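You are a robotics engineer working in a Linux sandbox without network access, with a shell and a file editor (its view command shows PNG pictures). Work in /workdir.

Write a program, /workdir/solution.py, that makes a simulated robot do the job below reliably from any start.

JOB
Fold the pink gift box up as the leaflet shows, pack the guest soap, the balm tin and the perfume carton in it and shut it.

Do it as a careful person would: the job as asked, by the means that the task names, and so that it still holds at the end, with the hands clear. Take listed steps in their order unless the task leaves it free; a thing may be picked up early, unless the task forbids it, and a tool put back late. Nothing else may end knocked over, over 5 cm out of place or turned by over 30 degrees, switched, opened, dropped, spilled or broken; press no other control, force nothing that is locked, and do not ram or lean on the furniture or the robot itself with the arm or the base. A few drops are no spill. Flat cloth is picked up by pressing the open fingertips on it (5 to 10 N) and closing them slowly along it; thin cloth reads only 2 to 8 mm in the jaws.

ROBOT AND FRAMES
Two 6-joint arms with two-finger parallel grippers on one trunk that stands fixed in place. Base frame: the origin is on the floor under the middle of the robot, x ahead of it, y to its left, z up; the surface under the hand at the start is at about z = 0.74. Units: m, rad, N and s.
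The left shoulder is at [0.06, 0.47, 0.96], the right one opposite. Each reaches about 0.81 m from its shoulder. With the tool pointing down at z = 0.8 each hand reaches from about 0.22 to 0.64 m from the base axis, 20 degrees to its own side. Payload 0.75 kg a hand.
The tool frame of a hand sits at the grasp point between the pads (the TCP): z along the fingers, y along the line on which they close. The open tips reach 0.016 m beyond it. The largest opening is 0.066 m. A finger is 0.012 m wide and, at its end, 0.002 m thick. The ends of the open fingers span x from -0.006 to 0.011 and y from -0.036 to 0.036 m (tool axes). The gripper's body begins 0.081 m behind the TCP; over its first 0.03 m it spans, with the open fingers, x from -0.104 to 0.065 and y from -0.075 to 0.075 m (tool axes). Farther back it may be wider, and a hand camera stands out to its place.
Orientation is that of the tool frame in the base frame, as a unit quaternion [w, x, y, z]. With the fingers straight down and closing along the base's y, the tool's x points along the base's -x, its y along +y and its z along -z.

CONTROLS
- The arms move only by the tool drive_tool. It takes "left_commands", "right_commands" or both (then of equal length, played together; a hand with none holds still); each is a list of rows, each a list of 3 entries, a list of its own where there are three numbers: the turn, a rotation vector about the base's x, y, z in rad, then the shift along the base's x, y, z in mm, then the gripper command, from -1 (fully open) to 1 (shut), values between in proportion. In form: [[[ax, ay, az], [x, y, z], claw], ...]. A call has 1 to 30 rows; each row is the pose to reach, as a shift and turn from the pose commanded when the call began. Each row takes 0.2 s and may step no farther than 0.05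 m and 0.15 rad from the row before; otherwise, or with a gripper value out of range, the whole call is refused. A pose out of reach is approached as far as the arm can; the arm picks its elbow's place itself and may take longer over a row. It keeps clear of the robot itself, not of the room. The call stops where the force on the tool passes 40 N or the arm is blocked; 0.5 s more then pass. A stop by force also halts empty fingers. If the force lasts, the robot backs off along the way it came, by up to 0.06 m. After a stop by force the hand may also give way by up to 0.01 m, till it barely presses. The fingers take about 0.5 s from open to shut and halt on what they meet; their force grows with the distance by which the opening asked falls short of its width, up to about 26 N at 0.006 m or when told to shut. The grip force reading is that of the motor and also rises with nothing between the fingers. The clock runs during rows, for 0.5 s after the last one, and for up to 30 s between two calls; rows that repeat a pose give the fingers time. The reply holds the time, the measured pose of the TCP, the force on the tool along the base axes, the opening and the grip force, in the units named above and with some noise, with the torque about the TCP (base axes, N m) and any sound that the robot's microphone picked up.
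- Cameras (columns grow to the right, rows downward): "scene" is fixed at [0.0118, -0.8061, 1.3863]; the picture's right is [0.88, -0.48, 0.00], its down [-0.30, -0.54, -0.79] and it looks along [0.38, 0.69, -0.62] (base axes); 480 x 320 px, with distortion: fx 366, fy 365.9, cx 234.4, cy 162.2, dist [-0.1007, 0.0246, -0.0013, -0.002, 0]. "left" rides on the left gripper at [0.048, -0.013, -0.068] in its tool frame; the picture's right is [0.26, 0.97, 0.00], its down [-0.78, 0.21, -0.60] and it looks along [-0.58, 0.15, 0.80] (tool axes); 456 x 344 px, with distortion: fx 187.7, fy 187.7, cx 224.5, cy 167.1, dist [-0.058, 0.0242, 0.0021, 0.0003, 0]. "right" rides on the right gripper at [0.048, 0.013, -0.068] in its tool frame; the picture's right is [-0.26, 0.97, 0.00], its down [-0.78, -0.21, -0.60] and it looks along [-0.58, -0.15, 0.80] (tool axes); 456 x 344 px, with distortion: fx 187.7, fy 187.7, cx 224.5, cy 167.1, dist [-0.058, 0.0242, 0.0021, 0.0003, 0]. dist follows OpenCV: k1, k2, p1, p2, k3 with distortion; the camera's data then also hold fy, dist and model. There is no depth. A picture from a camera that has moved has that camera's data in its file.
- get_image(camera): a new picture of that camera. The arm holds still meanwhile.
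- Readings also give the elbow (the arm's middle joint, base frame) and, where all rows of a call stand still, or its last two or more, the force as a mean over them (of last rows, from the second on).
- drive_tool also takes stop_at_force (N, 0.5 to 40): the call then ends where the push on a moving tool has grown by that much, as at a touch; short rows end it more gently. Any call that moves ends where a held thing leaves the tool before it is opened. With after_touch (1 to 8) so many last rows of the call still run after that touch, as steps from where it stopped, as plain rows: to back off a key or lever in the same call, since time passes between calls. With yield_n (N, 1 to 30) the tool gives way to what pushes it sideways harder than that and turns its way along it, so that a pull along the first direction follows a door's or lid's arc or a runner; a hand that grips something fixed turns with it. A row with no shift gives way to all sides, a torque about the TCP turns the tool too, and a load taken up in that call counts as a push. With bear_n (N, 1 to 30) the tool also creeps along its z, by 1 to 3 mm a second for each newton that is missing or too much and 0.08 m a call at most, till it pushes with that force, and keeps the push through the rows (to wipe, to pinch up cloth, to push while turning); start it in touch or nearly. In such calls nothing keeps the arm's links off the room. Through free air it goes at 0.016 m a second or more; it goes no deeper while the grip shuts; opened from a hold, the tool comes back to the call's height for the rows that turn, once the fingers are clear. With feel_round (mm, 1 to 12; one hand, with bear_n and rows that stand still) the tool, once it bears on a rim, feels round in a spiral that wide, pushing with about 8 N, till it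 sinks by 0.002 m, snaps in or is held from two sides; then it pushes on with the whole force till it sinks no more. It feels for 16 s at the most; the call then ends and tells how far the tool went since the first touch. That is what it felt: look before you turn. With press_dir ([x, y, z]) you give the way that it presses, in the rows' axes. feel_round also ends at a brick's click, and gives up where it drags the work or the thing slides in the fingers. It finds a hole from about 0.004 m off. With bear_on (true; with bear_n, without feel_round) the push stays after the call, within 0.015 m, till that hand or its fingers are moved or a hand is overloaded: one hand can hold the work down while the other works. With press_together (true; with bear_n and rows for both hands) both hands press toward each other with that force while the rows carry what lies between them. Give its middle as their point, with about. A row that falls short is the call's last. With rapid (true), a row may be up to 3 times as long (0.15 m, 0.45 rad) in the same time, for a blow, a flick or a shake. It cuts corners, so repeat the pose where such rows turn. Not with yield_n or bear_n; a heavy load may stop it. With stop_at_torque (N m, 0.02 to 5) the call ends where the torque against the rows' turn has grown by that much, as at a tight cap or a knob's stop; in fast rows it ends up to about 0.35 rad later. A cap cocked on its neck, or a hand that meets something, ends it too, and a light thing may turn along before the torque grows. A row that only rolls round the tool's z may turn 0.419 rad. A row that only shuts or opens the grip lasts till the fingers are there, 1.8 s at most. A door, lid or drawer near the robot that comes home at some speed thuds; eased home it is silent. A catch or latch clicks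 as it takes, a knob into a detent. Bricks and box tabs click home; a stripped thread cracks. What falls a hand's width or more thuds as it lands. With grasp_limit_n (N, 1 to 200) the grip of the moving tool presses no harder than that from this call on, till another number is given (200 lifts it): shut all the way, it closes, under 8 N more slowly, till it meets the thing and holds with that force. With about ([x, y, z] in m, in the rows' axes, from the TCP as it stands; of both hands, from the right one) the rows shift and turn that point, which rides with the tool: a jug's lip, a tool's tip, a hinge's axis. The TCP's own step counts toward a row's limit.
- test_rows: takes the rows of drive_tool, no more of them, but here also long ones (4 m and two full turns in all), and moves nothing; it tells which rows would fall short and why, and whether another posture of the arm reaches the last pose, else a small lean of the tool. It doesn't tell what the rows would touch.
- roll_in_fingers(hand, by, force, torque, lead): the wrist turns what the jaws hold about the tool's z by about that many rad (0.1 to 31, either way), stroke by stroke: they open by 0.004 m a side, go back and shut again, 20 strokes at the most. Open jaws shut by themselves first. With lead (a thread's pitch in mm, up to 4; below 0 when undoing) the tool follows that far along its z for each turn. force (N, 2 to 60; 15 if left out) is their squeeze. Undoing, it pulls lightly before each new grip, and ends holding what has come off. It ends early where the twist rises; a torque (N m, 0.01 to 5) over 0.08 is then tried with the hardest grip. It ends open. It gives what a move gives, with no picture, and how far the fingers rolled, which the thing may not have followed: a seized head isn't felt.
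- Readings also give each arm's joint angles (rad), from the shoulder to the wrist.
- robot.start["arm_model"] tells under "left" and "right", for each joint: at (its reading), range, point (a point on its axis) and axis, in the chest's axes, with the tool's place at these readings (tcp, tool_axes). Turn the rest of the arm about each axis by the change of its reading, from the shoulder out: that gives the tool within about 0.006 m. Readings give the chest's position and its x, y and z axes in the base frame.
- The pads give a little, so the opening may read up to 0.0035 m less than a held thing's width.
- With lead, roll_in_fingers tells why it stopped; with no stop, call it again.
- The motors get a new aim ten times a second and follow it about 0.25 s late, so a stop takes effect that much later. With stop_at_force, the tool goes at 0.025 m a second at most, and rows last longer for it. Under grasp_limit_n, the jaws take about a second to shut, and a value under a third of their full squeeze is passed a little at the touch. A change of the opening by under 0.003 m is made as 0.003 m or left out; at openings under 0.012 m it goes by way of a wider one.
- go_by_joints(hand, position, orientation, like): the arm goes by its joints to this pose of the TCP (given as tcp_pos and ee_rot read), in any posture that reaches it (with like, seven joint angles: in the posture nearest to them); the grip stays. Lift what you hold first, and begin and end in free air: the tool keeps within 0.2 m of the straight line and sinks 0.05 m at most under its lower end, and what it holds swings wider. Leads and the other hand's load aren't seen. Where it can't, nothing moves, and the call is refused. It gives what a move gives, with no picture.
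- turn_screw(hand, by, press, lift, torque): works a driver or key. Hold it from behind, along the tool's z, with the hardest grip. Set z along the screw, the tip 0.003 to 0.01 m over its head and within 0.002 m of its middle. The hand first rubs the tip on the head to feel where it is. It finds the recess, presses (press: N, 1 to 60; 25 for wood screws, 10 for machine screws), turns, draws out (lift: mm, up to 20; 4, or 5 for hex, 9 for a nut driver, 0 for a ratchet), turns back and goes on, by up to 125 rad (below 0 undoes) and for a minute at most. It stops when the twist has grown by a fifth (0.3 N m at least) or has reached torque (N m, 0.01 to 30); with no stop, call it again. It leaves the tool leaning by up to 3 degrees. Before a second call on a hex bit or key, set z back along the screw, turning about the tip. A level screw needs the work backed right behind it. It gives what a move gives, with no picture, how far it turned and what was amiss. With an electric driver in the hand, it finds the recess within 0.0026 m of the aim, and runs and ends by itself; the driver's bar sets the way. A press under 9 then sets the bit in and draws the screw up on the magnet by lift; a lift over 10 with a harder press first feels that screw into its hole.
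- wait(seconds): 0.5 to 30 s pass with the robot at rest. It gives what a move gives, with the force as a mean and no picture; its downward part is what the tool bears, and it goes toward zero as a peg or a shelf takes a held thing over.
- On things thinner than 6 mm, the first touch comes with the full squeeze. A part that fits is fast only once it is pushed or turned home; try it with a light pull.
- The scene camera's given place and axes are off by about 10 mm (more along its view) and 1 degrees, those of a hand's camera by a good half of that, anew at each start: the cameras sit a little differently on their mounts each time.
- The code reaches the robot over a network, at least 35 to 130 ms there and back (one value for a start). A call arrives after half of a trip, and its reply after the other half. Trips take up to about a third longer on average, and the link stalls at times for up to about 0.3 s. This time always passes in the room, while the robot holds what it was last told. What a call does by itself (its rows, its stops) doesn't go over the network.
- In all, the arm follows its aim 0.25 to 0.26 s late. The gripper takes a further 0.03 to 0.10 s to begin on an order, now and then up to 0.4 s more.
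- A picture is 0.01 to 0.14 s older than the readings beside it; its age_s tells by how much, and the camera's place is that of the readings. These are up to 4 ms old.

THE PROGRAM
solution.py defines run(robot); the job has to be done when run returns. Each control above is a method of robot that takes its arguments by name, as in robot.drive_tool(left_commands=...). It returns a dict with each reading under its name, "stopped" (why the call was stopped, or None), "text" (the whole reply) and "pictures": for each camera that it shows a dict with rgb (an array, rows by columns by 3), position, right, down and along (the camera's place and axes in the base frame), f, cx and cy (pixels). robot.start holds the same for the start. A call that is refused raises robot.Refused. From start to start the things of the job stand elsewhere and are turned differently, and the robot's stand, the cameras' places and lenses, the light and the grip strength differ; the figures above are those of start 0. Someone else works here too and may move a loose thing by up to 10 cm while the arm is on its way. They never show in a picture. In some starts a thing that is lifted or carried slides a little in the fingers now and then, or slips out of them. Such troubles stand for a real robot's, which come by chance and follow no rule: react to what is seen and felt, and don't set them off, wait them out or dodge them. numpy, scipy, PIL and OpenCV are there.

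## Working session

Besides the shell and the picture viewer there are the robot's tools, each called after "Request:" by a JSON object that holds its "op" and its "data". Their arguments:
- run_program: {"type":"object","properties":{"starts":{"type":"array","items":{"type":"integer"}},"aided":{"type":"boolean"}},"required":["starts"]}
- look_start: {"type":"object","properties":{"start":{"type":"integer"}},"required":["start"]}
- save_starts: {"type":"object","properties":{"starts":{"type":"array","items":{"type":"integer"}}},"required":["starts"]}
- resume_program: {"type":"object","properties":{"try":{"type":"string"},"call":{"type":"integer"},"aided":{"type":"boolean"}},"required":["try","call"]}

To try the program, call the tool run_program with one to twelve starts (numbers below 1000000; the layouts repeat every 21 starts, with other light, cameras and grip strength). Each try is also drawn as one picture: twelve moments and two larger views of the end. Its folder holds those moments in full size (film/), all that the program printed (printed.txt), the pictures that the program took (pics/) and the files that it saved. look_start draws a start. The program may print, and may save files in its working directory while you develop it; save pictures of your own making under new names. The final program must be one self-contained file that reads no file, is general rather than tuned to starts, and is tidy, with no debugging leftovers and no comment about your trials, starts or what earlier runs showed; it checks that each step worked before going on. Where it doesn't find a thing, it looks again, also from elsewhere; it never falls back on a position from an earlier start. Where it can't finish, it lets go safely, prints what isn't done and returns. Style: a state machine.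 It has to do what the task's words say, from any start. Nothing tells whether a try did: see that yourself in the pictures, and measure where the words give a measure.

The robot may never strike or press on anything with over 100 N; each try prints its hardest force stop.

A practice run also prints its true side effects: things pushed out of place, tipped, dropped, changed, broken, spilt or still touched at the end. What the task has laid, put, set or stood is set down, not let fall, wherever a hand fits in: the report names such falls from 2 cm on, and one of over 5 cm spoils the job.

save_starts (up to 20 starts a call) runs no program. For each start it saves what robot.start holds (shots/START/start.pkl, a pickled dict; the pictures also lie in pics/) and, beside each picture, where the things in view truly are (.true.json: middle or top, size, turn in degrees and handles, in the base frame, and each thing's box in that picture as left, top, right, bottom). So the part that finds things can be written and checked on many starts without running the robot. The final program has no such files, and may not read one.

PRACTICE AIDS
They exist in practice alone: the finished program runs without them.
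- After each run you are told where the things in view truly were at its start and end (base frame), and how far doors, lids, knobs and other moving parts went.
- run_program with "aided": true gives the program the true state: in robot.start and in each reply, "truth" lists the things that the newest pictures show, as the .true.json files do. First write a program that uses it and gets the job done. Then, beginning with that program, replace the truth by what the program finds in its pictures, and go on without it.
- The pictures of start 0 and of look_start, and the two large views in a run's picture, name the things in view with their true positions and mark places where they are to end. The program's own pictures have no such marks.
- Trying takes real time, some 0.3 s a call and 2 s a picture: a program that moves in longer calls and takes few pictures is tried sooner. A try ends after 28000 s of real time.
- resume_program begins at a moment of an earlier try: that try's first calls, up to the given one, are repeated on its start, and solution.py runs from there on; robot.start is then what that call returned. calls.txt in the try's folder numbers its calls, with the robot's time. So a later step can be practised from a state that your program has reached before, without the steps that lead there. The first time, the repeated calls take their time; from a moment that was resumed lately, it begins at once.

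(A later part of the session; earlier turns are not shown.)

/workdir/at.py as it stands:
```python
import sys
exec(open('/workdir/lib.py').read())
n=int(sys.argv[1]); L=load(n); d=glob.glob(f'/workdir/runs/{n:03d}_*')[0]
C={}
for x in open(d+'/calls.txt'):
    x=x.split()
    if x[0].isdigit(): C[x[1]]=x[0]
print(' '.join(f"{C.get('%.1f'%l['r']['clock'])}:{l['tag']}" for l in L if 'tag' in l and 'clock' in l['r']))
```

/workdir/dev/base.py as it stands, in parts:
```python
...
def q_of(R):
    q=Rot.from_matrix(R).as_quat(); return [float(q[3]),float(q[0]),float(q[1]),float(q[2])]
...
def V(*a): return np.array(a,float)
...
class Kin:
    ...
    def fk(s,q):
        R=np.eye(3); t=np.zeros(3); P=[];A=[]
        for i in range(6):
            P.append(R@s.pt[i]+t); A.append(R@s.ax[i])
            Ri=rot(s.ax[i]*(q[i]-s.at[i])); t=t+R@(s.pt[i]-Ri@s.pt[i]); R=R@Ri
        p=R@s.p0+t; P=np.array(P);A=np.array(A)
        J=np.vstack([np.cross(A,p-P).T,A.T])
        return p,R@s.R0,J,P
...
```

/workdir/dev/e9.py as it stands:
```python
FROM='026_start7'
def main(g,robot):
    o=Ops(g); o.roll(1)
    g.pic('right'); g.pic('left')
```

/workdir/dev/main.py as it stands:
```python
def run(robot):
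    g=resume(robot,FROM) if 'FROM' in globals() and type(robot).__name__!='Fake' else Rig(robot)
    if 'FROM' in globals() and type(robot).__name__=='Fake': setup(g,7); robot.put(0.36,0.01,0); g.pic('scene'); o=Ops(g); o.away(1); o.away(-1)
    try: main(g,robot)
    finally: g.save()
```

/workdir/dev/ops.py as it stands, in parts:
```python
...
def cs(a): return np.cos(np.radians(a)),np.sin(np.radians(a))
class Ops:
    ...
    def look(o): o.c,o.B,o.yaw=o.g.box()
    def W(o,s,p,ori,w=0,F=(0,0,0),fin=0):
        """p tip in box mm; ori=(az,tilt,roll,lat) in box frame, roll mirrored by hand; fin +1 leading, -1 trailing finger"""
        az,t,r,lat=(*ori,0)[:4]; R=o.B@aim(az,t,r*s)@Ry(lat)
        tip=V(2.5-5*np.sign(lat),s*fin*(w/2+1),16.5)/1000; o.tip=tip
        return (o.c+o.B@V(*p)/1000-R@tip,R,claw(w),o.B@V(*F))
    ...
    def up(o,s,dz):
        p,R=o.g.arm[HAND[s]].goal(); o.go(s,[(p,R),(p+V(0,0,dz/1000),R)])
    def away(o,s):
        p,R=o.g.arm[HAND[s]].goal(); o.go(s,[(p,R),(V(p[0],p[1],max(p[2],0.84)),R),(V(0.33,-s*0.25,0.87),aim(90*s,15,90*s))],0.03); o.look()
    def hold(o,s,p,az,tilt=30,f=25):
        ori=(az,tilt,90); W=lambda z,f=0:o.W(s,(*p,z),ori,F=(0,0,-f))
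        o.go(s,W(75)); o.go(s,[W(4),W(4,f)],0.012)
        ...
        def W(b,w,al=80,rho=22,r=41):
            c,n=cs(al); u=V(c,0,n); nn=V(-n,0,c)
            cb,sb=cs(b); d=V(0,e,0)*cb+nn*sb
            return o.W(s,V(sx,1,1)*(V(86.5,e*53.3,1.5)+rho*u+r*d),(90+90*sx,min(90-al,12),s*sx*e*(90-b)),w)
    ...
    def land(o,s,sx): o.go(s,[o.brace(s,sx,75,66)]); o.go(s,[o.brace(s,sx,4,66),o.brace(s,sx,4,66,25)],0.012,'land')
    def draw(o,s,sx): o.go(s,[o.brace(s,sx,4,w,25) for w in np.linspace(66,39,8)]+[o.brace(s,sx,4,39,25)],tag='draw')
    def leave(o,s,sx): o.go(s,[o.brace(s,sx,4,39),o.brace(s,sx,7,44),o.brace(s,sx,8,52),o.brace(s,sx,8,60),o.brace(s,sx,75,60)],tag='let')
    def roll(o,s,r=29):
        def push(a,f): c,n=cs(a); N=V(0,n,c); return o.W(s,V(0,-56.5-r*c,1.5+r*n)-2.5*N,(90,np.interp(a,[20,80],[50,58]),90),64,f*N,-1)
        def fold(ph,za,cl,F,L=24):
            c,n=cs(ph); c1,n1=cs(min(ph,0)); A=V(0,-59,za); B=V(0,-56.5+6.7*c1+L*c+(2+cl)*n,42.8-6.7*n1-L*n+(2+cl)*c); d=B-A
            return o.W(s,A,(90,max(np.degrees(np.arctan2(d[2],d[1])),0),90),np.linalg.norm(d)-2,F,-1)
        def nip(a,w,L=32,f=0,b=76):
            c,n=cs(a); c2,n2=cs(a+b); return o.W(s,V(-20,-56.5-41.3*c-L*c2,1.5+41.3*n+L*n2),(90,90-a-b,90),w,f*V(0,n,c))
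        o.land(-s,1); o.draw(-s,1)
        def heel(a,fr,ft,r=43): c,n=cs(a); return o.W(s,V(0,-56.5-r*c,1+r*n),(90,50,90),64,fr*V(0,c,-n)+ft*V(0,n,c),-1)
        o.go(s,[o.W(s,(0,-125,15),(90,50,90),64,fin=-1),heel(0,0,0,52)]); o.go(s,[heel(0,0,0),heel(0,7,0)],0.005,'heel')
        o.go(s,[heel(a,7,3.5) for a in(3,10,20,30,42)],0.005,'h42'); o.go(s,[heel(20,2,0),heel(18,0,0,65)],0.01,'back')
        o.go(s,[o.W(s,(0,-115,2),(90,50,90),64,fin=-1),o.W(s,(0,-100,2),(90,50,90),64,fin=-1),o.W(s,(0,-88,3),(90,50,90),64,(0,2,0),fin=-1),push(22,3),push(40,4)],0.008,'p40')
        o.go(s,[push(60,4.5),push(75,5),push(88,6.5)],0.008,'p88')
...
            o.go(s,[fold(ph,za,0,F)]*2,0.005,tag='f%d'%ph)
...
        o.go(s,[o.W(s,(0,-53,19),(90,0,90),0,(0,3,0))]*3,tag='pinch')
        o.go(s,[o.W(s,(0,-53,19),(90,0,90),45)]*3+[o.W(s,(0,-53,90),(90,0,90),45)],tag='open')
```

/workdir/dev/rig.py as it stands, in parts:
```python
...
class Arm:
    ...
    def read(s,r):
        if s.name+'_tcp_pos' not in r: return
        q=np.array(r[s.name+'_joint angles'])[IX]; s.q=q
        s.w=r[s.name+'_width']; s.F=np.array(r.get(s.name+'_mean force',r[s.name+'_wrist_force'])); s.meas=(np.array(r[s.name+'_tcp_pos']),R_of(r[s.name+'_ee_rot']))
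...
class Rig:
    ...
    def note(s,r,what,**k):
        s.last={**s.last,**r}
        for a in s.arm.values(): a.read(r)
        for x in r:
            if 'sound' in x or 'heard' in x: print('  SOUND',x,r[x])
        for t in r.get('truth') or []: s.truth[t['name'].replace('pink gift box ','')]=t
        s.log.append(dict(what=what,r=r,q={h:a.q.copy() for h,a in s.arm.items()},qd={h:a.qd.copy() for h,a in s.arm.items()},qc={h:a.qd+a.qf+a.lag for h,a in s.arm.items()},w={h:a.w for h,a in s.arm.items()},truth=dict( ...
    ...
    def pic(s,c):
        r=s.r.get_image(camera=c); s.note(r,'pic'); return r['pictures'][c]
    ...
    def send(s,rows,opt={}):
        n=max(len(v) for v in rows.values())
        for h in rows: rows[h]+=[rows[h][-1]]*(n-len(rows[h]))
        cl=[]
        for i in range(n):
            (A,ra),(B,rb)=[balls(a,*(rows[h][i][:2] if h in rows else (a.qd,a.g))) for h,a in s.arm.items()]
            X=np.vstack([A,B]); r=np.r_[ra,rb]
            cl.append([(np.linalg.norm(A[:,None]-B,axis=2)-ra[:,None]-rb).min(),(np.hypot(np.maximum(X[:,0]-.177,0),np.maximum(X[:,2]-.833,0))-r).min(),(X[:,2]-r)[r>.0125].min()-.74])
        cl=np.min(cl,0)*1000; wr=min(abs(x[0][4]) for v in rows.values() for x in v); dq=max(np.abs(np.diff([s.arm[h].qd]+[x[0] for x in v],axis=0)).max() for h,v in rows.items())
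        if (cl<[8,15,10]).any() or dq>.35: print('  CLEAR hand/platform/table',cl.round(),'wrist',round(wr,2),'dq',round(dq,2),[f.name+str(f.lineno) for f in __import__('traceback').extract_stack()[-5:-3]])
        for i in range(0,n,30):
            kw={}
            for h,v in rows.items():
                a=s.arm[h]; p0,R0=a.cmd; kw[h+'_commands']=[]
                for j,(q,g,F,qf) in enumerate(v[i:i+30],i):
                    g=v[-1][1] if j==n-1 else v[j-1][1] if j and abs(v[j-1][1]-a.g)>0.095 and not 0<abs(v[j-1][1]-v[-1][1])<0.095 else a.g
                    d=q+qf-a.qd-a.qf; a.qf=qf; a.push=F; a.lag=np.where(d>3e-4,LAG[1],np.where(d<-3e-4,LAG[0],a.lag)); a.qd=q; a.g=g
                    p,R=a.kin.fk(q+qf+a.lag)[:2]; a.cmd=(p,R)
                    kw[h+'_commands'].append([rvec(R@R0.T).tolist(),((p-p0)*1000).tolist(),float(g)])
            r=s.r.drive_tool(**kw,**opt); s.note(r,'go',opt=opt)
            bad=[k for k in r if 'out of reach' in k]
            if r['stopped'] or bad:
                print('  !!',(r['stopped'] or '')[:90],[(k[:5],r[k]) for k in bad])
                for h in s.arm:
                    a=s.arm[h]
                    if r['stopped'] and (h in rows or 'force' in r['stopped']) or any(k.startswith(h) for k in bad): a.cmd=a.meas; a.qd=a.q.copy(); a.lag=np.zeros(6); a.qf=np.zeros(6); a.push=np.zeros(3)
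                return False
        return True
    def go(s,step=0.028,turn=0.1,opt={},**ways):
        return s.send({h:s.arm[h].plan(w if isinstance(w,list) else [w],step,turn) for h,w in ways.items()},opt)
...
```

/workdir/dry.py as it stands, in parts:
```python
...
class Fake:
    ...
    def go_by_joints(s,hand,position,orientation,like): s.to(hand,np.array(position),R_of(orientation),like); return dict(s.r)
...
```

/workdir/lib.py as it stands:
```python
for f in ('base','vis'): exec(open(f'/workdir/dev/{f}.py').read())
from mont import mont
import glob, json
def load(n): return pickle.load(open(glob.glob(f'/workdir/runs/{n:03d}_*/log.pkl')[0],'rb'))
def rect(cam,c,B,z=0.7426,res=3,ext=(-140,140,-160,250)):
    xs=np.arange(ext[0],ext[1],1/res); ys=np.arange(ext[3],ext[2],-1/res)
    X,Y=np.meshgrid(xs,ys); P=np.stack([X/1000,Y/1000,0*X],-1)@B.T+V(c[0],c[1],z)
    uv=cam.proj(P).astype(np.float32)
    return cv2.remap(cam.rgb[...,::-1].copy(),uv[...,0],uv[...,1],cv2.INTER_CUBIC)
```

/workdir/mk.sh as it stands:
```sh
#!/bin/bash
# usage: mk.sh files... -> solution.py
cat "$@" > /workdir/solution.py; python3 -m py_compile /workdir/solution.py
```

Request:
{"op": "resume_program", "data": {"try": "026_start7", "call": 141, "aided": true}}

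```text
start 7: the program ran to its end; ended at 439 s after 28 calls; force stops 0; side effects: none; picture: runs/029_start7/film.png
truly, at the start (base frame, m): pink gift box middle [0.358, -0.003, 0.741], turned -103.0 degrees; guest soap middle [0.497, 0.285, 0.749], turned 79.0 degrees; pink gift box inside top [0.36, -0.003, 0.743], turned -103.0 degrees; balm tin middle [0.397, 0.256, 0.749], turned 164.0 degrees; perfume carton middle [0.477, -0.241, 0.75], turned -8.0 degrees; pink gift box right side middle [0.335, -0.108, 0.741], turned to 0.0 degrees (shut 90.0, open 0.0); pink gift box right back ear middle [0.41, -0.124, 0.741], turned to 0.0 degrees (shut 90.0, open 0.0); pink gift box right front ear middle [0.258, -0.09, 0.741], turned to -0.0 degrees (shut 90.0, open 0.0); pink gift box back wall middle [0.434, -0.02, 0.741], turned to -0.0 degrees (shut 90.0, open 0.0); pink gift box front wall middle [0.283, 0.014, 0.741], turned to -0.0 degrees (shut 90.0, open 0.0); pink gift box wall top middle [0.26, 0.019, 0.741], turned to -0.0 degrees (shut 90.0, open 0.0); pink gift box right lid wing middle [0.485, -0.13, 0.741], turned to 0.0 degrees (shut 90.0, open 0.0); pink gift box inner wall middle [0.237, 0.024, 0.741], turned to 0.0 degrees (shut 90.0, open 0.0); pink gift box lid middle [0.504, -0.035, 0.741], turned to -0.0 degrees (shut 90.0, open 0.0); pink gift box left side middle [0.382, 0.102, 0.741], turned to 0.0 degrees (shut 90.0, open 0.0); pink gift box left back ear middle [0.456, 0.085, 0.741], turned to 0.0 degrees (shut 90.0, open 0.0)
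truly, at the end (base frame, m): pink gift box middle [0.336, 0.107, 0.742], turned -5.0 degrees; guest soap middle [0.497, 0.285, 0.749], turned 79.0 degrees; pink gift box inside top [0.336, 0.109, 0.743], turned -5.0 degrees; balm tin middle [0.386, 0.365, 0.749], turned 128.0 degrees; perfume carton middle [0.477, -0.241, 0.75], turned -8.0 degrees; pink gift box inner wall middle [0.327, 0.013, 0.784], turned to -1.1 degrees (shut 90.0, open 0.0); pink gift box wall top middle [0.327, 0.013, 0.76], turned to 68.2 degrees (shut 90.0, open 0.0); pink gift box front wall middle [0.328, 0.032, 0.749], turned to 21.8 degrees (shut 90.0, open 0.0); pink gift box right front ear middle [0.399, 0.042, 0.769], turned to 76.6 degrees (shut 90.0, open 0.0); pink gift box lid middle [0.35, 0.256, 0.742], turned to 0.1 degrees (shut 90.0, open 0.0); pink gift box left back ear middle [0.262, 0.171, 0.772], turned to 82.0 degrees (shut 90.0, open 0.0); pink gift box left lid wing middle [0.255, 0.267, 0.748], turned to 26.3 degrees (shut 90.0, open 0.0); pink gift box back wall middle [0.343, 0.184, 0.742], turned to -0.1 degrees (shut 90.0, open 0.0); pink gift box right side middle [0.429, 0.098, 0.761], turned to 70.7 degrees (shut 90.0, open 0.0); pink gift box lid flap middle [0.356, 0.323, 0.742], turned to 0.1 degrees (shut 90.0, open 0.0); pink gift box right lid wing middle [0.432, 0.251, 0.756], turned to 90.7 degrees (shut 90.0, open 0.0)
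truly, parts that move: pink gift box right side turns from 90 (shut) to 0 (open) degrees: 0 at the start, 0 to 92.3 on the way, 70.7 at the end; pink gift box right back ear turns from 90 (shut) to 0 (open) degrees: 0 at the start, 0 to 82.3 on the way, 82.2 at the end; pink gift box right front ear turns from 90 (shut) to 0 (open) degrees: -0 at the start, -0 to 88.4 on the way, 76.6 at the end; pink gift box back wall turns from 90 (shut) to 0 (open) degrees: -0 at the start, -0.1 to -0 on the way, -0.1 at the end; pink gift box front wall turns from 90 (shut) to 0 (open) degrees: -0 at the start, -0 to 56.1 on the way, 21.8 at the end; pink gift box wall top turns from 90 (shut) to 0 (open) degrees: -0 at the start, -0 to 120.6 on the way, 68.2 at the end; pink gift box right lid wing turns from 90 (shut) to 0 (open) degrees: 0 at the start, 0 to 90.8 on the way, 90.7 at the end; pink gift box inner wall turns from 90 (shut) to 0 (open) degrees: 0 at the start, -1.2 to 4.5 on the way, -1.1 at the end
tip[42.1 16.9 2.1] err[-1.9 2.9 -1.9] F[-1.6 1.6 27.7] w65.5 | (361,9,1) 1 t0 IW=2 LBE=82 LFE=78 LLW=26 LS=69 RBE=82 RFE=77 RLW=91 RS=70 WT=73
draw    l tip[47.3 18.1 2.7] err[3.3 4.1 -1.3] F[8.7 -6.1 16.6] w42.8 | (360,10,1) 2 t0 RS=92
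heel    r tip[2.5 -98.8 3.4] err[2.5 0.7 2.4] F[4.3 -7.4 -5.4] w65.8 | (360,10,1) 1 t0 
h42     r tip[-10.1 -77.3 30.7] err[-10.1 11.1 0.9] F[1.2 -3.5 -5.5] w64.5 | (359,11,1) 1 t0 FW=3 IW=4 WT=121
back    r tip[1.6 -118.7 21.6] err[1.6 -0.4 0.5] F[5.5 4.7 -6.4] w64.3 | (359,11,1) 1 t0 FW=-0 IW=1 WT=74
p40     r tip[3.9 -92.0 9.7] err[3.9 -11.7 -8.5] F[3.8 -7.5 -8.7] w66.0 | (359,14,1) 1 t0 FW=12 RFE=78 RS=90 WT=73
p88     r tip[8.1 -72.8 27.9] err[8.1 -12.8 -2.5] F[-10.6 -29.6 16.2] w64.3 | (364,25,1) -1 t0 FW=41 LFE=77 RFE=86
over    r tip[7.9 -65.1 35.1] err[7.9 -6.1 5.1] F[-3.2 -16.5 14.6] w37.5 | (364,25,1) -1 t0 FW=56 RFE=88 RS=92
press   r tip[8.8 -67.8 32.7] err[8.8 -8.8 2.7] F[-5.2 -14.4 10.8] w34.5 | (364,25,1) -1 t0 FW=50 IW=2 LFE=79 LS=70 WT=89
let     l tip[44.5 16.2 71.8] err[0.5 2.2 -3.2] F[-0.4 -0.7 -4.8] w60.5 | (347,56,2) -6 t0 FW=31 IW=3 LFE=78 RFE=77 RS=71 WT=92
land    l tip[-43.9 14.3 3.7] err[0.1 0.3 -0.3] F[0.9 0.9 30.7] w65.0 | (344,59,1) -6 t0 FW=30 IW=2 LFE=77 LS=40 WT=89
ease    r tip[-12.4 -47.3 32.1] err[-12.4 11.7 2.1] F[1.6 1.8 3.3] w38.2 | (344,59,1) -6 t0 FW=27 IW=1 WT=74
draw    l tip[-44.6 14.9 3.3] err[-0.6 0.9 -0.7] F[-7.2 10.6 27.9] w38.2 | (343,59,1) -6 t0 LS=54
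f-12    r tip[-10.6 -50.6 29.8] err[-10.6 8.4 -0.2] F[-5.0 -4.8 2.6] w35.2 | (343,59,1) -6 t0 FW=25 IW=2
  CLEAR hand/platform/table [-0. 52. 35.] wrist 0.55 dq 0.21 ['main250', 'roll244']
f5      r tip[-6.7 -57.7 23.3] err[-6.7 1.3 -4.7] F[-5.4 -7.2 2.7] w35.2 | (343,59,1) -6 t0 
  CLEAR hand/platform/table [-0. 43. 35.] wrist 0.48 dq 0.05 ['roll245', 'leave227']
let     l tip[-44.6 14.1 75.4] err[-0.6 0.1 0.4] F[-1.5 -0.3 -5.5] w59.5 | (344,59,2) -6 t0 
f22     r tip[-5.3 -61.2 17.1] err[-5.3 -2.2 -6.9] F[-3.5 -8.2 2.8] w32.3 | (337,95,2) -8 t0 FW=24
f40     r tip[-7.9 -57.8 15.5] err[-7.9 1.2 -5.5] F[-3.9 -8.7 0.8] w28.3 | (337,99,2) -8 t0 
f60     r tip[-7.5 -55.7 16.7] err[-7.5 3.3 -3.3] F[-4.7 -9.9 3.2] w21.0 | (338,102,2) -8 t0 
f80     r tip[-7.4 -54.0 19.2] err[-7.4 5.0 0.2] F[-3.6 -11.0 1.7] w13.0 | (338,104,2) -8 t0 
pinch   r tip[-5.8 -47.5 20.5] err[-5.8 5.5 1.5] F[-4.4 -11.4 1.9] w2.2 | (336,108,3) -5 t1 FW=22 IW=-1 WT=68
open    r tip[1.2 -54.4 86.5] err[1.2 -1.4 -3.5] F[1.0 1.6 -4.7] w44.7 | (336,107,2) -5 t0
```

```bash
cd /workdir && python3 - <<'E'
s=open('dev/ops.py').read()
i=s.index("        o.land(-s,1); o.draw(-s,1)"); j=s.index("        o.go(s,[o.W(s,(0,-115,2)")
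s=s[:i]+'''        o.hold(-s,(25,36),-90,44)
        o.go(s,[nip(0,30,70),nip(0,30)]); o.go(s,[nip(0,0)]*4+[nip(a,0,f=3) for a in(10,20,30,38)],0.01,'nip')
        o.go(s,[nip(14,0)]+[nip(14,30)]*3+[nip(14,30,60),o.W(s,(0,-150,45),(90,50,90),64,fin=-1),o.W(s,(0,-135,10),(90,50,90),64,fin=-1)],tag='back')
        o.up(-s,70); o.look(); o.land(-s,1); o.draw(-s,1)
'''+s[j:]
s=s.replace("V(-20,-56.5-41.3*c-L*c2,1.5+41.3*n+L*n2),(90,90-a-b,90)","V(-40,-56.5-41.3*c-L*c2,1.5+41.3*n+L*n2),(90,90-a*0.8-b,90)")
s=s.replace("0.008,'p88')","0.008,'p88')\n        if o.g.truth['front wall']['now']<70 and type(o.g.r).__name__!='Fake': return")
open('dev/ops.py','w').write(s)
E
./mk.sh dev/base.py dev/rig.py dev/ops.py dev/e9.py dev/main.py; python3 dry.py 2>&1| grep -A1 'CLEAR\|Exc\|Err' | cut -c1-70
```

```text
  CLEAR hand/platform/table [-0. 52. 35.] wrist 0.54 dq 0.22 ['main251
f5      r tip[-4.2 -52.1 29.3] err[-4.2 6.9 1.3] F[0.2 0.9 -0.1] w34.4
  CLEAR hand/platform/table [-0. 43. 35.] wrist 0.49 dq 0.05 ['roll246
let     l tip[-39.9 5.5 96.9] err[4.1 -8.5 21.9] F[-0.1 -0.1 -0.6] w60
```

Request:
{"op": "resume_program", "data": {"try": "026_start7", "call": 141, "aided": true}}

```text
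start 7: the program ran to its end; ended at 457 s after 33 calls; force stops 0; side effects: none; picture: runs/030_start7/film.png
truly, at the start (base frame, m): pink gift box middle [0.358, -0.003, 0.741], turned -103.0 degrees; guest soap middle [0.497, 0.285, 0.749], turned 79.0 degrees; pink gift box inside top [0.36, -0.003, 0.743], turned -103.0 degrees; balm tin middle [0.397, 0.256, 0.749], turned 164.0 degrees; perfume carton middle [0.477, -0.241, 0.75], turned -8.0 degrees; pink gift box right side middle [0.335, -0.108, 0.741], turned to 0.0 degrees (shut 90.0, open 0.0); pink gift box right back ear middle [0.41, -0.124, 0.741], turned to 0.0 degrees (shut 90.0, open 0.0); pink gift box right front ear middle [0.258, -0.09, 0.741], turned to -0.0 degrees (shut 90.0, open 0.0); pink gift box back wall middle [0.434, -0.02, 0.741], turned to -0.0 degrees (shut 90.0, open 0.0); pink gift box front wall middle [0.283, 0.014, 0.741], turned to -0.0 degrees (shut 90.0, open 0.0); pink gift box wall top middle [0.26, 0.019, 0.741], turned to -0.0 degrees (shut 90.0, open 0.0); pink gift box right lid wing middle [0.485, -0.13, 0.741], turned to 0.0 degrees (shut 90.0, open 0.0); pink gift box inner wall middle [0.237, 0.024, 0.741], turned to 0.0 degrees (shut 90.0, open 0.0); pink gift box lid middle [0.504, -0.035, 0.741], turned to -0.0 degrees (shut 90.0, open 0.0); pink gift box left side middle [0.382, 0.102, 0.741], turned to 0.0 degrees (shut 90.0, open 0.0); pink gift box left back ear middle [0.456, 0.085, 0.741], turned to 0.0 degrees (shut 90.0, open 0.0)
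truly, at the end (base frame, m): pink gift box middle [0.364, 0.021, 0.742], turned 3.0 degrees; guest soap middle [0.497, 0.285, 0.749], turned 79.0 degrees; pink gift box inside top [0.364, 0.022, 0.743], turned 3.0 degrees; balm tin middle [0.374, 0.288, 0.749], turned 138.0 degrees; perfume carton middle [0.477, -0.241, 0.75], turned -8.0 degrees; pink gift box inner wall middle [0.367, -0.042, 0.789], turned to 29.8 degrees (shut 90.0, open 0.0); pink gift box wall top middle [0.368, -0.061, 0.776], turned to 71.0 degrees (shut 90.0, open 0.0); pink gift box front wall middle [0.368, -0.049, 0.757], turned to 49.2 degrees (shut 90.0, open 0.0); pink gift box right front ear middle [0.435, -0.033, 0.768], turned to 80.4 degrees (shut 90.0, open 0.0); pink gift box lid flap middle [0.352, 0.237, 0.742], turned to 0.1 degrees (shut 90.0, open 0.0); pink gift box right side middle [0.456, 0.026, 0.761], turned to 73.5 degrees (shut 90.0, open 0.0); pink gift box left side middle [0.271, 0.016, 0.761], turned to 72.8 degrees (shut 90.0, open 0.0); pink gift box right back ear middle [0.431, 0.081, 0.768], turned to 82.2 degrees (shut 90.0, open 0.0); pink gift box lid middle [0.356, 0.17, 0.741], turned to 0.0 degrees (shut 90.0, open 0.0); pink gift box left back ear middle [0.29, 0.073, 0.768], turned to 82.2 degrees (shut 90.0, open 0.0); pink gift box left lid wing middle [0.261, 0.167, 0.748], turned to 26.3 degrees (shut 90.0, open 0.0)
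truly, parts that move: pink gift box right side turns from 90 (shut) to 0 (open) degrees: 0 at the start, 0 to 92.2 on the way, 73.5 at the end; pink gift box right back ear turns from 90 (shut) to 0 (open) degrees: 0 at the start, 0 to 82.3 on the way, 82.2 at the end; pink gift box right front ear turns from 90 (shut) to 0 (open) degrees: -0 at the start, -0 to 99 on the way, 80.4 at the end; pink gift box back wall turns from 90 (shut) to 0 (open) degrees: -0 at the start, -0 to 1 on the way, 1 at the end; pink gift box front wall turns from 90 (shut) to 0 (open) degrees: -0 at the start, -0 to 89.5 on the way, 49.2 at the end; pink gift box wall top turns from 90 (shut) to 0 (open) degrees: -0 at the start, -0 to 98.4 on the way, 71 at the end; pink gift box right lid wing turns from 90 (shut) to 0 (open) degrees: 0 at the start, 0 to 90.8 on the way, 90.8 at the end; pink gift box inner wall turns from 90 (shut) to 0 (open) degrees: 0 at the start, -2.1 to 62.8 on the way, 29.8 at the end
.7 2.2] w39.3 | (358,13,1) 1 t0 FW=88 LFE=109 LS=71 RFE=90 WT=62
press   r tip[-7.0 -56.9 24.9] err[-7.0 2.1 -5.1] F[0.8 -2.9 0.2] w35.7 | (358,13,1) 1 t0 FW=85 IW=2 LFE=118 LS=79 WT=81
let     l tip[43.3 15.0 71.7] err[-0.7 1.0 -3.3] F[-0.7 -0.2 -5.0] w60.0 | (357,14,1) 1 t0 FW=84 LS=80 RFE=89 RS=87 WT=83
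land    l tip[-46.1 14.1 3.5] err[-2.1 0.1 -0.5] F[-1.6 1.9 28.7] w65.0 | (356,15,1) 1 t0 FW=83 LFE=117 WT=84
ease    r tip[-6.7 -54.8 27.5] err[-6.7 4.2 -2.5] F[0.6 -2.9 0.3] w38.7 | (356,15,1) 1 t0 FW=85 IW=1 LFE=106 LS=75 RFE=93 RS=82 WT=69
draw    l tip[-47.9 14.6 3.2] err[-3.9 0.6 -0.8] F[-9.6 12.7 31.5] w43.5 | (357,15,1) 1 t0 FW=86 LFE=89 LS=92 RFE=94
f-12    r tip[-6.4 -53.7 29.3] err[-6.4 5.3 -0.7] F[-5.4 -8.6 3.0] w38.0 | (357,15,1) 1 t0 FW=90 IW=7 LFE=90 RFE=99 RS=84 WT=72
  CLEAR hand/platform/table [-0. 52. 35.] wrist 0.55 dq 0.21 ['main251', 'roll245']
f5      r tip[-5.5 -54.3 28.7] err[-5.5 4.7 0.7] F[-7.1 -8.5 9.9] w35.7 | (357,14,1) 1 t0 FW=89 IW=20 RFE=98 RS=86 WT=75
  CLEAR hand/platform/table [-0. 43. 35.] wrist 0.48 dq 0.05 ['roll246', 'leave227']
let     l tip[-43.2 14.5 75.3] err[0.8 0.5 0.3] F[-0.4 0.1 -5.6] w60.2 | (362,14,1) 1 t0 FW=86 IW=12 LFE=89 LS=89 RFE=93 RS=89 WT=89
  !! stopped in row 3 (right hand): the held thing left the tool; the commanded pose is now the []
f22     r tip[-4.3 -56.7 21.9] err[0.0 -0.0 0.0] F[2.3 3.2 1.1] w32.5 | (362,19,1) 1 t0 FW=88 IW=21 LS=90 RFE=90 RS=90 WT=97
f22     r tip[-4.4 -56.5 21.7] err[-4.4 2.5 -2.3] F[0.1 2.8 1.9] w32.8 | (362,19,1) 1 t0 RFE=89
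  !! stopped in row 2 (right hand): the held thing left the tool; the commanded pose is now the []
f40     r tip[-5.3 -48.8 27.2] err[-0.0 -0.0 0.0] F[1.0 -0.2 1.8] w28.0 | (360,28,1) 2 t0 FW=87 WT=98
f40     r tip[-4.7 -48.4 26.5] err[-4.7 10.6 5.5] F[2.8 3.3 2.8] w28.3 | (360,28,1) 2 t0 
  !! stopped in row 3 (right hand): the held thing left the tool; the commanded pose is now the []
f60     r tip[-4.5 -47.2 28.6] err[0.0 -0.0 -0.0] F[1.4 0.8 0.3] w20.5 | (360,28,1) 3 t0 FW=88 IW=34 LFE=90 RFE=90
f60     r tip[-4.7 -47.7 28.6] err[-4.7 11.3 8.6] F[5.6 5.9 7.4] w20.3 | (360,28,1) 3 t0 LFE=89 RFE=89
f80     r tip[-5.0 -46.0 30.7] err[-5.0 13.0 11.7] F[-4.5 -6.7 2.0] w15.2 | (360,27,2) 2 t0 IW=52 LFE=90 RFE=90
pinch   r tip[-3.4 -38.6 32.6] err[-3.4 14.4 13.6] F[-1.6 -2.6 1.9] w13.0 | (361,28,3) 2 t1 BW=1 IW=63 WT=95
open    r tip[4.9 -48.0 98.1] err[4.9 5.0 8.1] F[0.1 2.4 -5.5] w45.0 | (364,21,2) 3 t0 FW=49 IW=30 LFE=81 LS=73 RFE=80 RS=74 WT=71
```

```bash
cd /workdir; head -8 runs/030_start7/printed.txt | cut -c1-150; python3 at.py 30; sed -n '/def roll/,$p' dev/ops.py | tail -8
```

```text
nip     r tip[-39.7 -79.5 55.7] err[0.3 -3.5 -0.5] F[-7.5 -16.1 0.5] w2.0 | (361,9,1) 1 t0 FW=36 IW=-2 LBE=82 LFE=78 LLW=26 LS=69 RBE=82 RFE=77 RLW=91
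back    r tip[2.1 -135.0 11.4] err[2.1 -0.0 1.4] F[-4.5 -3.2 3.9] w63.8 | (361,9,1) 1 t0 FW=14 IW=-1 WT=74
land    l tip[43.5 13.9 2.7] err[-0.5 -0.1 -1.3] F[5.9 -5.6 24.9] w65.0 | (361,9,1) 1 t0 
draw    l tip[46.9 16.0 3.4] err[2.9 2.0 -0.6] F[9.3 -8.8 14.6] w42.0 | (359,10,1) 1 t0 FW=5 LFE=77 RFE=76 RS=91
p40     r tip[1.2 -82.4 15.3] err[1.2 -2.1 -3.0] F[6.5 0.5 -10.0] w65.0 | (358,12,2) 2 t0 FW=30 RFE=79 RS=87 WT=73
p88     r tip[0.6 -58.7 31.4] err[0.6 1.3 1.0] F[-1.9 -8.6 3.0] w64.5 | (358,13,1) 1 t0 FW=83 LFE=104 LS=70 RFE=89 RS=92 WT=66
over    r tip[-5.0 -55.7 29.1] err[-5.0 3.3 -0.9] F[0.3 -4.7 2.2] w39.3 | (358,13,1) 1 t0 FW=88 LFE=109 LS=71 RFE=90 WT=62
press   r tip[-7.0 -56.9 24.9] err[-7.0 2.1 -5.1] F[0.8 -2.9 0.2] w35.7 | (358,13,1) 1 t0 FW=85 IW=2 LFE=118 LS=79 WT=81
145:nip 146:back 149:land 150:draw 151:p40 152:p88 153:over 154:press 155:let 157:land 158:ease 159:draw 160:f-12 161:f5 162:let 164:f22 165:f22 166:f40 167:f40 168:f60 169:f60 170:f80 171:pinch 174:open
        if o.g.truth['front wall']['now']<70 and type(o.g.r).__name__!='Fake': return
        o.go(s,[fold(-22,30,10,(0,5.5,0),20)]*2,0.005,'over'); o.go(s,[fold(-22,30,0,(0,4,-12),20)]*2,0.005,'press')
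        o.leave(-s,1); o.land(-s,-1); o.go(s,[fold(-22,30,8,(0,5.5,0),20)]*2,0.005,'ease'); o.draw(-s,-1)
        for ph,za,F in ((-12,30,(0,4,-2)),(5,28,(0,2,-5)),(22,24,(0,2,-6)),(40,21,(0,3,-5)),(60,20,(0,3,-3)),(80,19,(0,3,-1))):
            o.go(s,[fold(ph,za,0,F)]*2,0.005,tag='f%d'%ph)
            if ph==5: o.leave(-s,-1); o.away(-s)
        o.go(s,[o.W(s,(0,-53,19),(90,0,90),0,(0,3,0))]*3,tag='pinch')
        o.go(s,[o.W(s,(0,-53,19),(90,0,90),45)]*3+[o.W(s,(0,-53,90),(90,0,90),45)],tag='open')
```

```bash
cd /workdir && python3 - <<'E'
s=open('dev/rig.py').read()
s=s.replace("""            if r['stopped'] or bad:
""","""            if r['stopped'] and 'held thing' in r['stopped']:
                k=i+int(r['stopped'].split()[3])-1; print('  slip at',k,'of',n)
                for h,v in rows.items():
                    a=s.arm[h]; a.qd,_,a.push,a.qf=v[k]; q=a.qd+a.qf+a.lag; a.cmd=a.kin.fk(q)[:2]
                    s.note(s.r.go_by_joints(hand=h,position=a.cmd[0].tolist(),orientation=q_of(a.cmd[1]),like=np.insert(q,2,0).tolist()),'sync')
                return s.send({h:v[k:] for h,v in rows.items()},opt)
            if r['stopped'] or bad:
""")
open('dev/rig.py','w').write(s)
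s=open('dev/ops.py').read()
i=s.index("        for ph,za,F in ((-12")
s=s[:i]+'''        o.go(s,[fold(-12,30,0,(0,4,-3)),fold(5,28,0,(0,1,-10))],0.005,'f5'); o.leave(-s,-1); o.away(-s); o.tuck(s)
    def tuck(o,s):
        def fold(ph,za,cl,F,L=24):
            c,n=cs(ph); c1,n1=cs(min(ph,0)); A=V(0,-59,za); B=V(0,-56.5+6.7*c1+L*c+(2+cl)*n,42.8-6.7*n1-L*n+(2+cl)*c); d=B-A
            return o.W(s,A,(90,max(np.degrees(np.arctan2(d[2],d[1])),0),90),np.linalg.norm(d)-2,F,-1)
        for ph,za,f in ((22,24,11),(40,21,12),(60,20,12),(75,18,12)): o.go(s,[fold(ph,za,0,(0,0,-f))]*2,0.004,tag='f%d'%ph)
        o.go(s,[o.W(s,(0,-53,17),(90,0,90),0,(0,0,-10))]*4,tag='pinch')
        o.go(s,[o.W(s,(0,-53,17),(90,0,90),30)]*3+[o.W(s,(0,-53,90),(90,0,90),30)],tag='open')
'''
open('dev/ops.py','w').write(s)
E
sed -i 's/026_/030_/; s/o.roll(1)/o.tuck(1)/' dev/e9.py
./mk.sh dev/base.py dev/rig.py dev/ops.py dev/e9.py dev/main.py; python3 dry.py 2>&1| grep -A1 'CLEAR\|Exc\|Err' | cut -c1-70
```

```text
(no output)
```

Request:
{"op": "resume_program", "data": {"try": "030_start7", "call": 163, "aided": true}}

```text
start 7: the program ran to its end; ended at 453 s after 8 calls; force stops 0; side effects: gb box front is still touched; gb box inner is still touched; picture: runs/031_start7/film.png
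truly, at the start (base frame, m): pink gift box middle [0.358, -0.003, 0.741], turned -103.0 degrees; guest soap middle [0.497, 0.285, 0.749], turned 79.0 degrees; pink gift box inside top [0.36, -0.003, 0.743], turned -103.0 degrees; balm tin middle [0.397, 0.256, 0.749], turned 164.0 degrees; perfume carton middle [0.477, -0.241, 0.75], turned -8.0 degrees; pink gift box right side middle [0.335, -0.108, 0.741], turned to 0.0 degrees (shut 90.0, open 0.0); pink gift box right back ear middle [0.41, -0.124, 0.741], turned to 0.0 degrees (shut 90.0, open 0.0); pink gift box right front ear middle [0.258, -0.09, 0.741], turned to -0.0 degrees (shut 90.0, open 0.0); pink gift box back wall middle [0.434, -0.02, 0.741], turned to -0.0 degrees (shut 90.0, open 0.0); pink gift box front wall middle [0.283, 0.014, 0.741], turned to -0.0 degrees (shut 90.0, open 0.0); pink gift box wall top middle [0.26, 0.019, 0.741], turned to -0.0 degrees (shut 90.0, open 0.0); pink gift box right lid wing middle [0.485, -0.13, 0.741], turned to 0.0 degrees (shut 90.0, open 0.0); pink gift box inner wall middle [0.237, 0.024, 0.741], turned to 0.0 degrees (shut 90.0, open 0.0); pink gift box lid middle [0.504, -0.035, 0.741], turned to -0.0 degrees (shut 90.0, open 0.0); pink gift box left side middle [0.382, 0.102, 0.741], turned to 0.0 degrees (shut 90.0, open 0.0); pink gift box left back ear middle [0.456, 0.085, 0.741], turned to 0.0 degrees (shut 90.0, open 0.0)
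truly, at the end (base frame, m): pink gift box middle [0.364, 0.001, 0.797], turned 1.0 degrees; guest soap middle [0.497, 0.285, 0.749], turned 79.0 degrees; pink gift box inside top [0.364, 0.003, 0.798], turned 1.0 degrees; balm tin middle [0.377, 0.27, 0.749], turned 133.0 degrees; perfume carton middle [0.477, -0.241, 0.75], turned -8.0 degrees; pink gift box wall top middle [0.365, -0.041, 0.85], turned to 95.6 degrees (shut 90.0, open 0.0); pink gift box inner wall middle [0.364, -0.027, 0.832], turned to 39.5 degrees (shut 90.0, open 0.0); pink gift box front wall middle [0.365, -0.049, 0.831], turned to 87.5 degrees (shut 90.0, open 0.0); pink gift box left side middle [0.277, 0.004, 0.817], turned to 89.7 degrees (shut 90.0, open 0.0); pink gift box right side middle [0.45, 0.009, 0.817], turned to 89.8 degrees (shut 90.0, open 0.0); pink gift box left back ear middle [0.299, 0.059, 0.802], turned to 82.3 degrees (shut 90.0, open 0.0); pink gift box right back ear middle [0.426, 0.063, 0.802], turned to 82.3 degrees (shut 90.0, open 0.0); pink gift box back wall middle [0.362, 0.076, 0.777], turned to 0.8 degrees (shut 90.0, open 0.0); pink gift box lid flap middle [0.359, 0.212, 0.745], turned to 0.1 degrees (shut 90.0, open 0.0); pink gift box lid middle [0.36, 0.146, 0.761], turned to 0.5 degrees (shut 90.0, open 0.0); pink gift box left lid wing middle [0.265, 0.148, 0.767], turned to 26.4 degrees (shut 90.0, open 0.0)
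truly, parts that move: pink gift box right side turns from 90 (shut) to 0 (open) degrees: 0 at the start, 0 to 92.2 on the way, 89.8 at the end; pink gift box right back ear turns from 90 (shut) to 0 (open) degrees: 0 at the start, 0 to 82.3 on the way, 82.3 at the end; pink gift box right front ear turns from 90 (shut) to 0 (open) degrees: -0 at the start, -0 to 99 on the way, 89.4 at the end; pink gift box back wall turns from 90 (shut) to 0 (open) degrees: -0 at the start, -0 to 0.8 on the way, 0.8 at the end; pink gift box front wall turns from 90 (shut) to 0 (open) degrees: -0 at the start, -0 to 89.5 on the way, 87.5 at the end; pink gift box wall top turns from 90 (shut) to 0 (open) degrees: -0 at the start, -0 to 98.5 on the way, 95.6 at the end; pink gift box right lid wing turns from 90 (shut) to 0 (open) degrees: 0 at the start, 0 to 90.8 on the way, 90.8 at the end; pink gift box inner wall turns from 90 (shut) to 0 (open) degrees: 0 at the start, -2.1 to 60.1 on the way, 39.5 at the end
f22     r tip[-3.4 -60.9 17.9] err[-3.4 -1.9 -6.1] F[-5.1 -6.1 7.4] w32.5 | (362,14,1) 1 t0 FW=88 IW=27 LBE=82 LFE=90 LLW=26 LS=90 RBE=82 RFE=92 RLW=91 RS=92 WT=98
f40     r tip[-3.3 -62.1 12.8] err[-3.3 -3.1 -8.2] F[-4.9 -4.6 6.8] w28.3 | (362,12,1) 1 t0 IW=43 LFE=89 RFE=90
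f60     r tip[-4.2 -62.0 10.6] err[-4.2 -3.0 -9.4] F[-4.7 -4.1 6.6] w21.5 | (362,12,1) 1 t0 IW=58 LFE=90
f75     r tip[-3.8 -59.5 10.9] err[-3.8 -0.5 -7.1] F[3.7 7.2 10.4] w20.5 | (362,12,1) 1 t0 IW=60 WT=97
pinch   r tip[-3.8 -50.9 13.2] err[-3.8 2.1 -3.8] F[-4.6 -5.1 8.2] w20.5 | (362,12,1) 1 t0 
open    r tip[-2.3 -51.5 86.7] err[-2.3 1.5 -3.3] F[1.2 1.6 -5.5] w28.8 | (364,1,57) 1 t15 BW=1 IW=40 LFE=89 RFE=89 RS=90 WT=96
```

```bash
cd /workdir && python3 at.py 31 && cat > dev/e9.py <<'E'
FROM='031_start7'
def main(g,robot):
    o=Ops(g); s=1
    for z,t in ((14,0),(18,0),(22,0),(22,-6),(22,4)):
        o.go(s,[o.W(s,(0,-50,z),(90,t,90),0)]*4,tag='pinch'); print(g.last['right_finger_force'])
    o.go(s,[o.W(s,(0,-53,13),(90,0,90),0)]+[o.W(s,(0,-53,13),(90,0,90),50)]*3+[o.W(s,(0,-53,90),(90,0,90),50)],tag='open')
    g.pic('right')
E
./mk.sh dev/base.py dev/rig.py dev/ops.py dev/e9.py dev/main.py
```

```text
164:f22 165:f40 166:f60 167:f75 168:pinch 170:open
```

Request:
{"op": "resume_program", "data": {"try": "031_start7", "call": 167, "aided": true}}

```text
start 7: the program ran to its end; ended at 460 s after 7 calls; force stops 0; side effects: none; picture: runs/032_start7/film.png
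truly, at the start (base frame, m): pink gift box middle [0.358, -0.003, 0.741], turned -103.0 degrees; guest soap middle [0.497, 0.285, 0.749], turned 79.0 degrees; pink gift box inside top [0.36, -0.003, 0.743], turned -103.0 degrees; balm tin middle [0.397, 0.256, 0.749], turned 164.0 degrees; perfume carton middle [0.477, -0.241, 0.75], turned -8.0 degrees; pink gift box right side middle [0.335, -0.108, 0.741], turned to 0.0 degrees (shut 90.0, open 0.0); pink gift box right back ear middle [0.41, -0.124, 0.741], turned to 0.0 degrees (shut 90.0, open 0.0); pink gift box right front ear middle [0.258, -0.09, 0.741], turned to -0.0 degrees (shut 90.0, open 0.0); pink gift box back wall middle [0.434, -0.02, 0.741], turned to -0.0 degrees (shut 90.0, open 0.0); pink gift box front wall middle [0.283, 0.014, 0.741], turned to -0.0 degrees (shut 90.0, open 0.0); pink gift box wall top middle [0.26, 0.019, 0.741], turned to -0.0 degrees (shut 90.0, open 0.0); pink gift box right lid wing middle [0.485, -0.13, 0.741], turned to 0.0 degrees (shut 90.0, open 0.0); pink gift box inner wall middle [0.237, 0.024, 0.741], turned to 0.0 degrees (shut 90.0, open 0.0); pink gift box lid middle [0.504, -0.035, 0.741], turned to -0.0 degrees (shut 90.0, open 0.0); pink gift box left side middle [0.382, 0.102, 0.741], turned to 0.0 degrees (shut 90.0, open 0.0); pink gift box left back ear middle [0.456, 0.085, 0.741], turned to 0.0 degrees (shut 90.0, open 0.0)
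truly, at the end (base frame, m): pink gift box middle [0.365, 0.011, 0.742], turned 1.0 degrees; guest soap middle [0.497, 0.285, 0.749], turned 79.0 degrees; pink gift box inside top [0.365, 0.012, 0.743], turned 1.0 degrees; perfume carton middle [0.477, -0.241, 0.75], turned -8.0 degrees; pink gift box wall top middle [0.366, -0.043, 0.783], turned to 81.2 degrees (shut 90.0, open 0.0); pink gift box inner wall middle [0.366, -0.039, 0.763], turned to 97.6 degrees (shut 90.0, open 0.0); pink gift box front wall middle [0.366, -0.046, 0.762], turned to 89.3 degrees (shut 90.0, open 0.0); pink gift box left front ear middle [0.304, -0.044, 0.763], turned to 89.5 degrees (shut 90.0, open 0.0); pink gift box left side middle [0.278, 0.009, 0.762], turned to 88.4 degrees (shut 90.0, open 0.0); pink gift box right side middle [0.452, 0.012, 0.762], turned to 88.4 degrees (shut 90.0, open 0.0); pink gift box lid flap middle [0.361, 0.228, 0.742], turned to 0.1 degrees (shut 90.0, open 0.0); pink gift box left back ear middle [0.3, 0.066, 0.763], turned to 82.1 degrees (shut 90.0, open 0.0); pink gift box right back ear middle [0.428, 0.068, 0.763], turned to 82.2 degrees (shut 90.0, open 0.0); pink gift box lid middle [0.362, 0.16, 0.742], turned to -0.1 degrees (shut 90.0, open 0.0); pink gift box back wall middle [0.364, 0.088, 0.742], turned to -0.2 degrees (shut 90.0, open 0.0); pink gift box left lid wing middle [0.267, 0.161, 0.748], turned to 26.3 degrees (shut 90.0, open 0.0)
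truly, parts that move: pink gift box right side turns from 90 (shut) to 0 (open) degrees: 0 at the start, 0 to 91.8 on the way, 88.4 at the end; pink gift box right back ear turns from 90 (shut) to 0 (open) degrees: 0 at the start, 0 to 82.2 on the way, 82.2 at the end; pink gift box right front ear turns from 90 (shut) to 0 (open) degrees: -0 at the start, -0 to -0 on the way, -0 at the end; pink gift box back wall turns from 90 (shut) to 0 (open) degrees: -0 at the start, -0.3 to 2.5 on the way, -0.2 at the end; pink gift box front wall turns from 90 (shut) to 0 (open) degrees: -0 at the start, -0 to 89.7 on the way, 89.3 at the end; pink gift box wall top turns from 90 (shut) to 0 (open) degrees: -0 at the start, -0 to 98.5 on the way, 81.2 at the end; pink gift box right lid wing turns from 90 (shut) to 0 (open) degrees: 0 at the start, 0 to 0 on the way, 0 at the end; pink gift box inner wall turns from 90 (shut) to 0 (open) degrees: 0 at the start, 0 to 107.8 on the way, 97.6 at the end
pinch   r tip[1.6 -50.2 14.2] err[1.6 -0.2 0.2] F[-4.0 -6.0 1.7] w9.5 | (367,15,7) 1 t2 BW=1 FW=90 IW=108 LBE=82 LFE=90 LLW=26 LS=88 lid=1 RBE=82 RFE=90 RLW=91 RS=88 WT=70
22.6
pinch   r tip[0.6 -49.2 16.6] err[0.6 0.8 -1.4] F[4.8 7.2 -4.9] w8.5 | (367,17,12) 1 t0 BW=0 IW=105 WT=75
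20.7
pinch   r tip[1.0 -48.6 20.3] err[1.0 1.4 -1.7] F[4.7 6.6 -5.7] w8.5 | (367,18,16) 1 t0 
20.8
pinch   r tip[0.2 -50.1 22.3] err[0.2 -0.1 0.3] F[-6.1 -9.5 1.6] w8.5 | (366,16,12) 1 t6 BW=2 lid=2 WT=76
20.4
pinch   r tip[-1.3 -51.8 17.6] err[-1.3 -1.8 -4.4] F[7.4 10.1 -5.3] w8.5 | (365,15,17) 1 t5 BW=-0 IW=104 lid=0
20.0
  SOUND heard click, click
open    r tip[-0.1 -53.9 87.6] err[-0.1 -0.9 -2.4] F[1.1 2.2 -4.8] w50.0 | (365,11,2) 1 t0 FW=89 IW=98 WT=81
```

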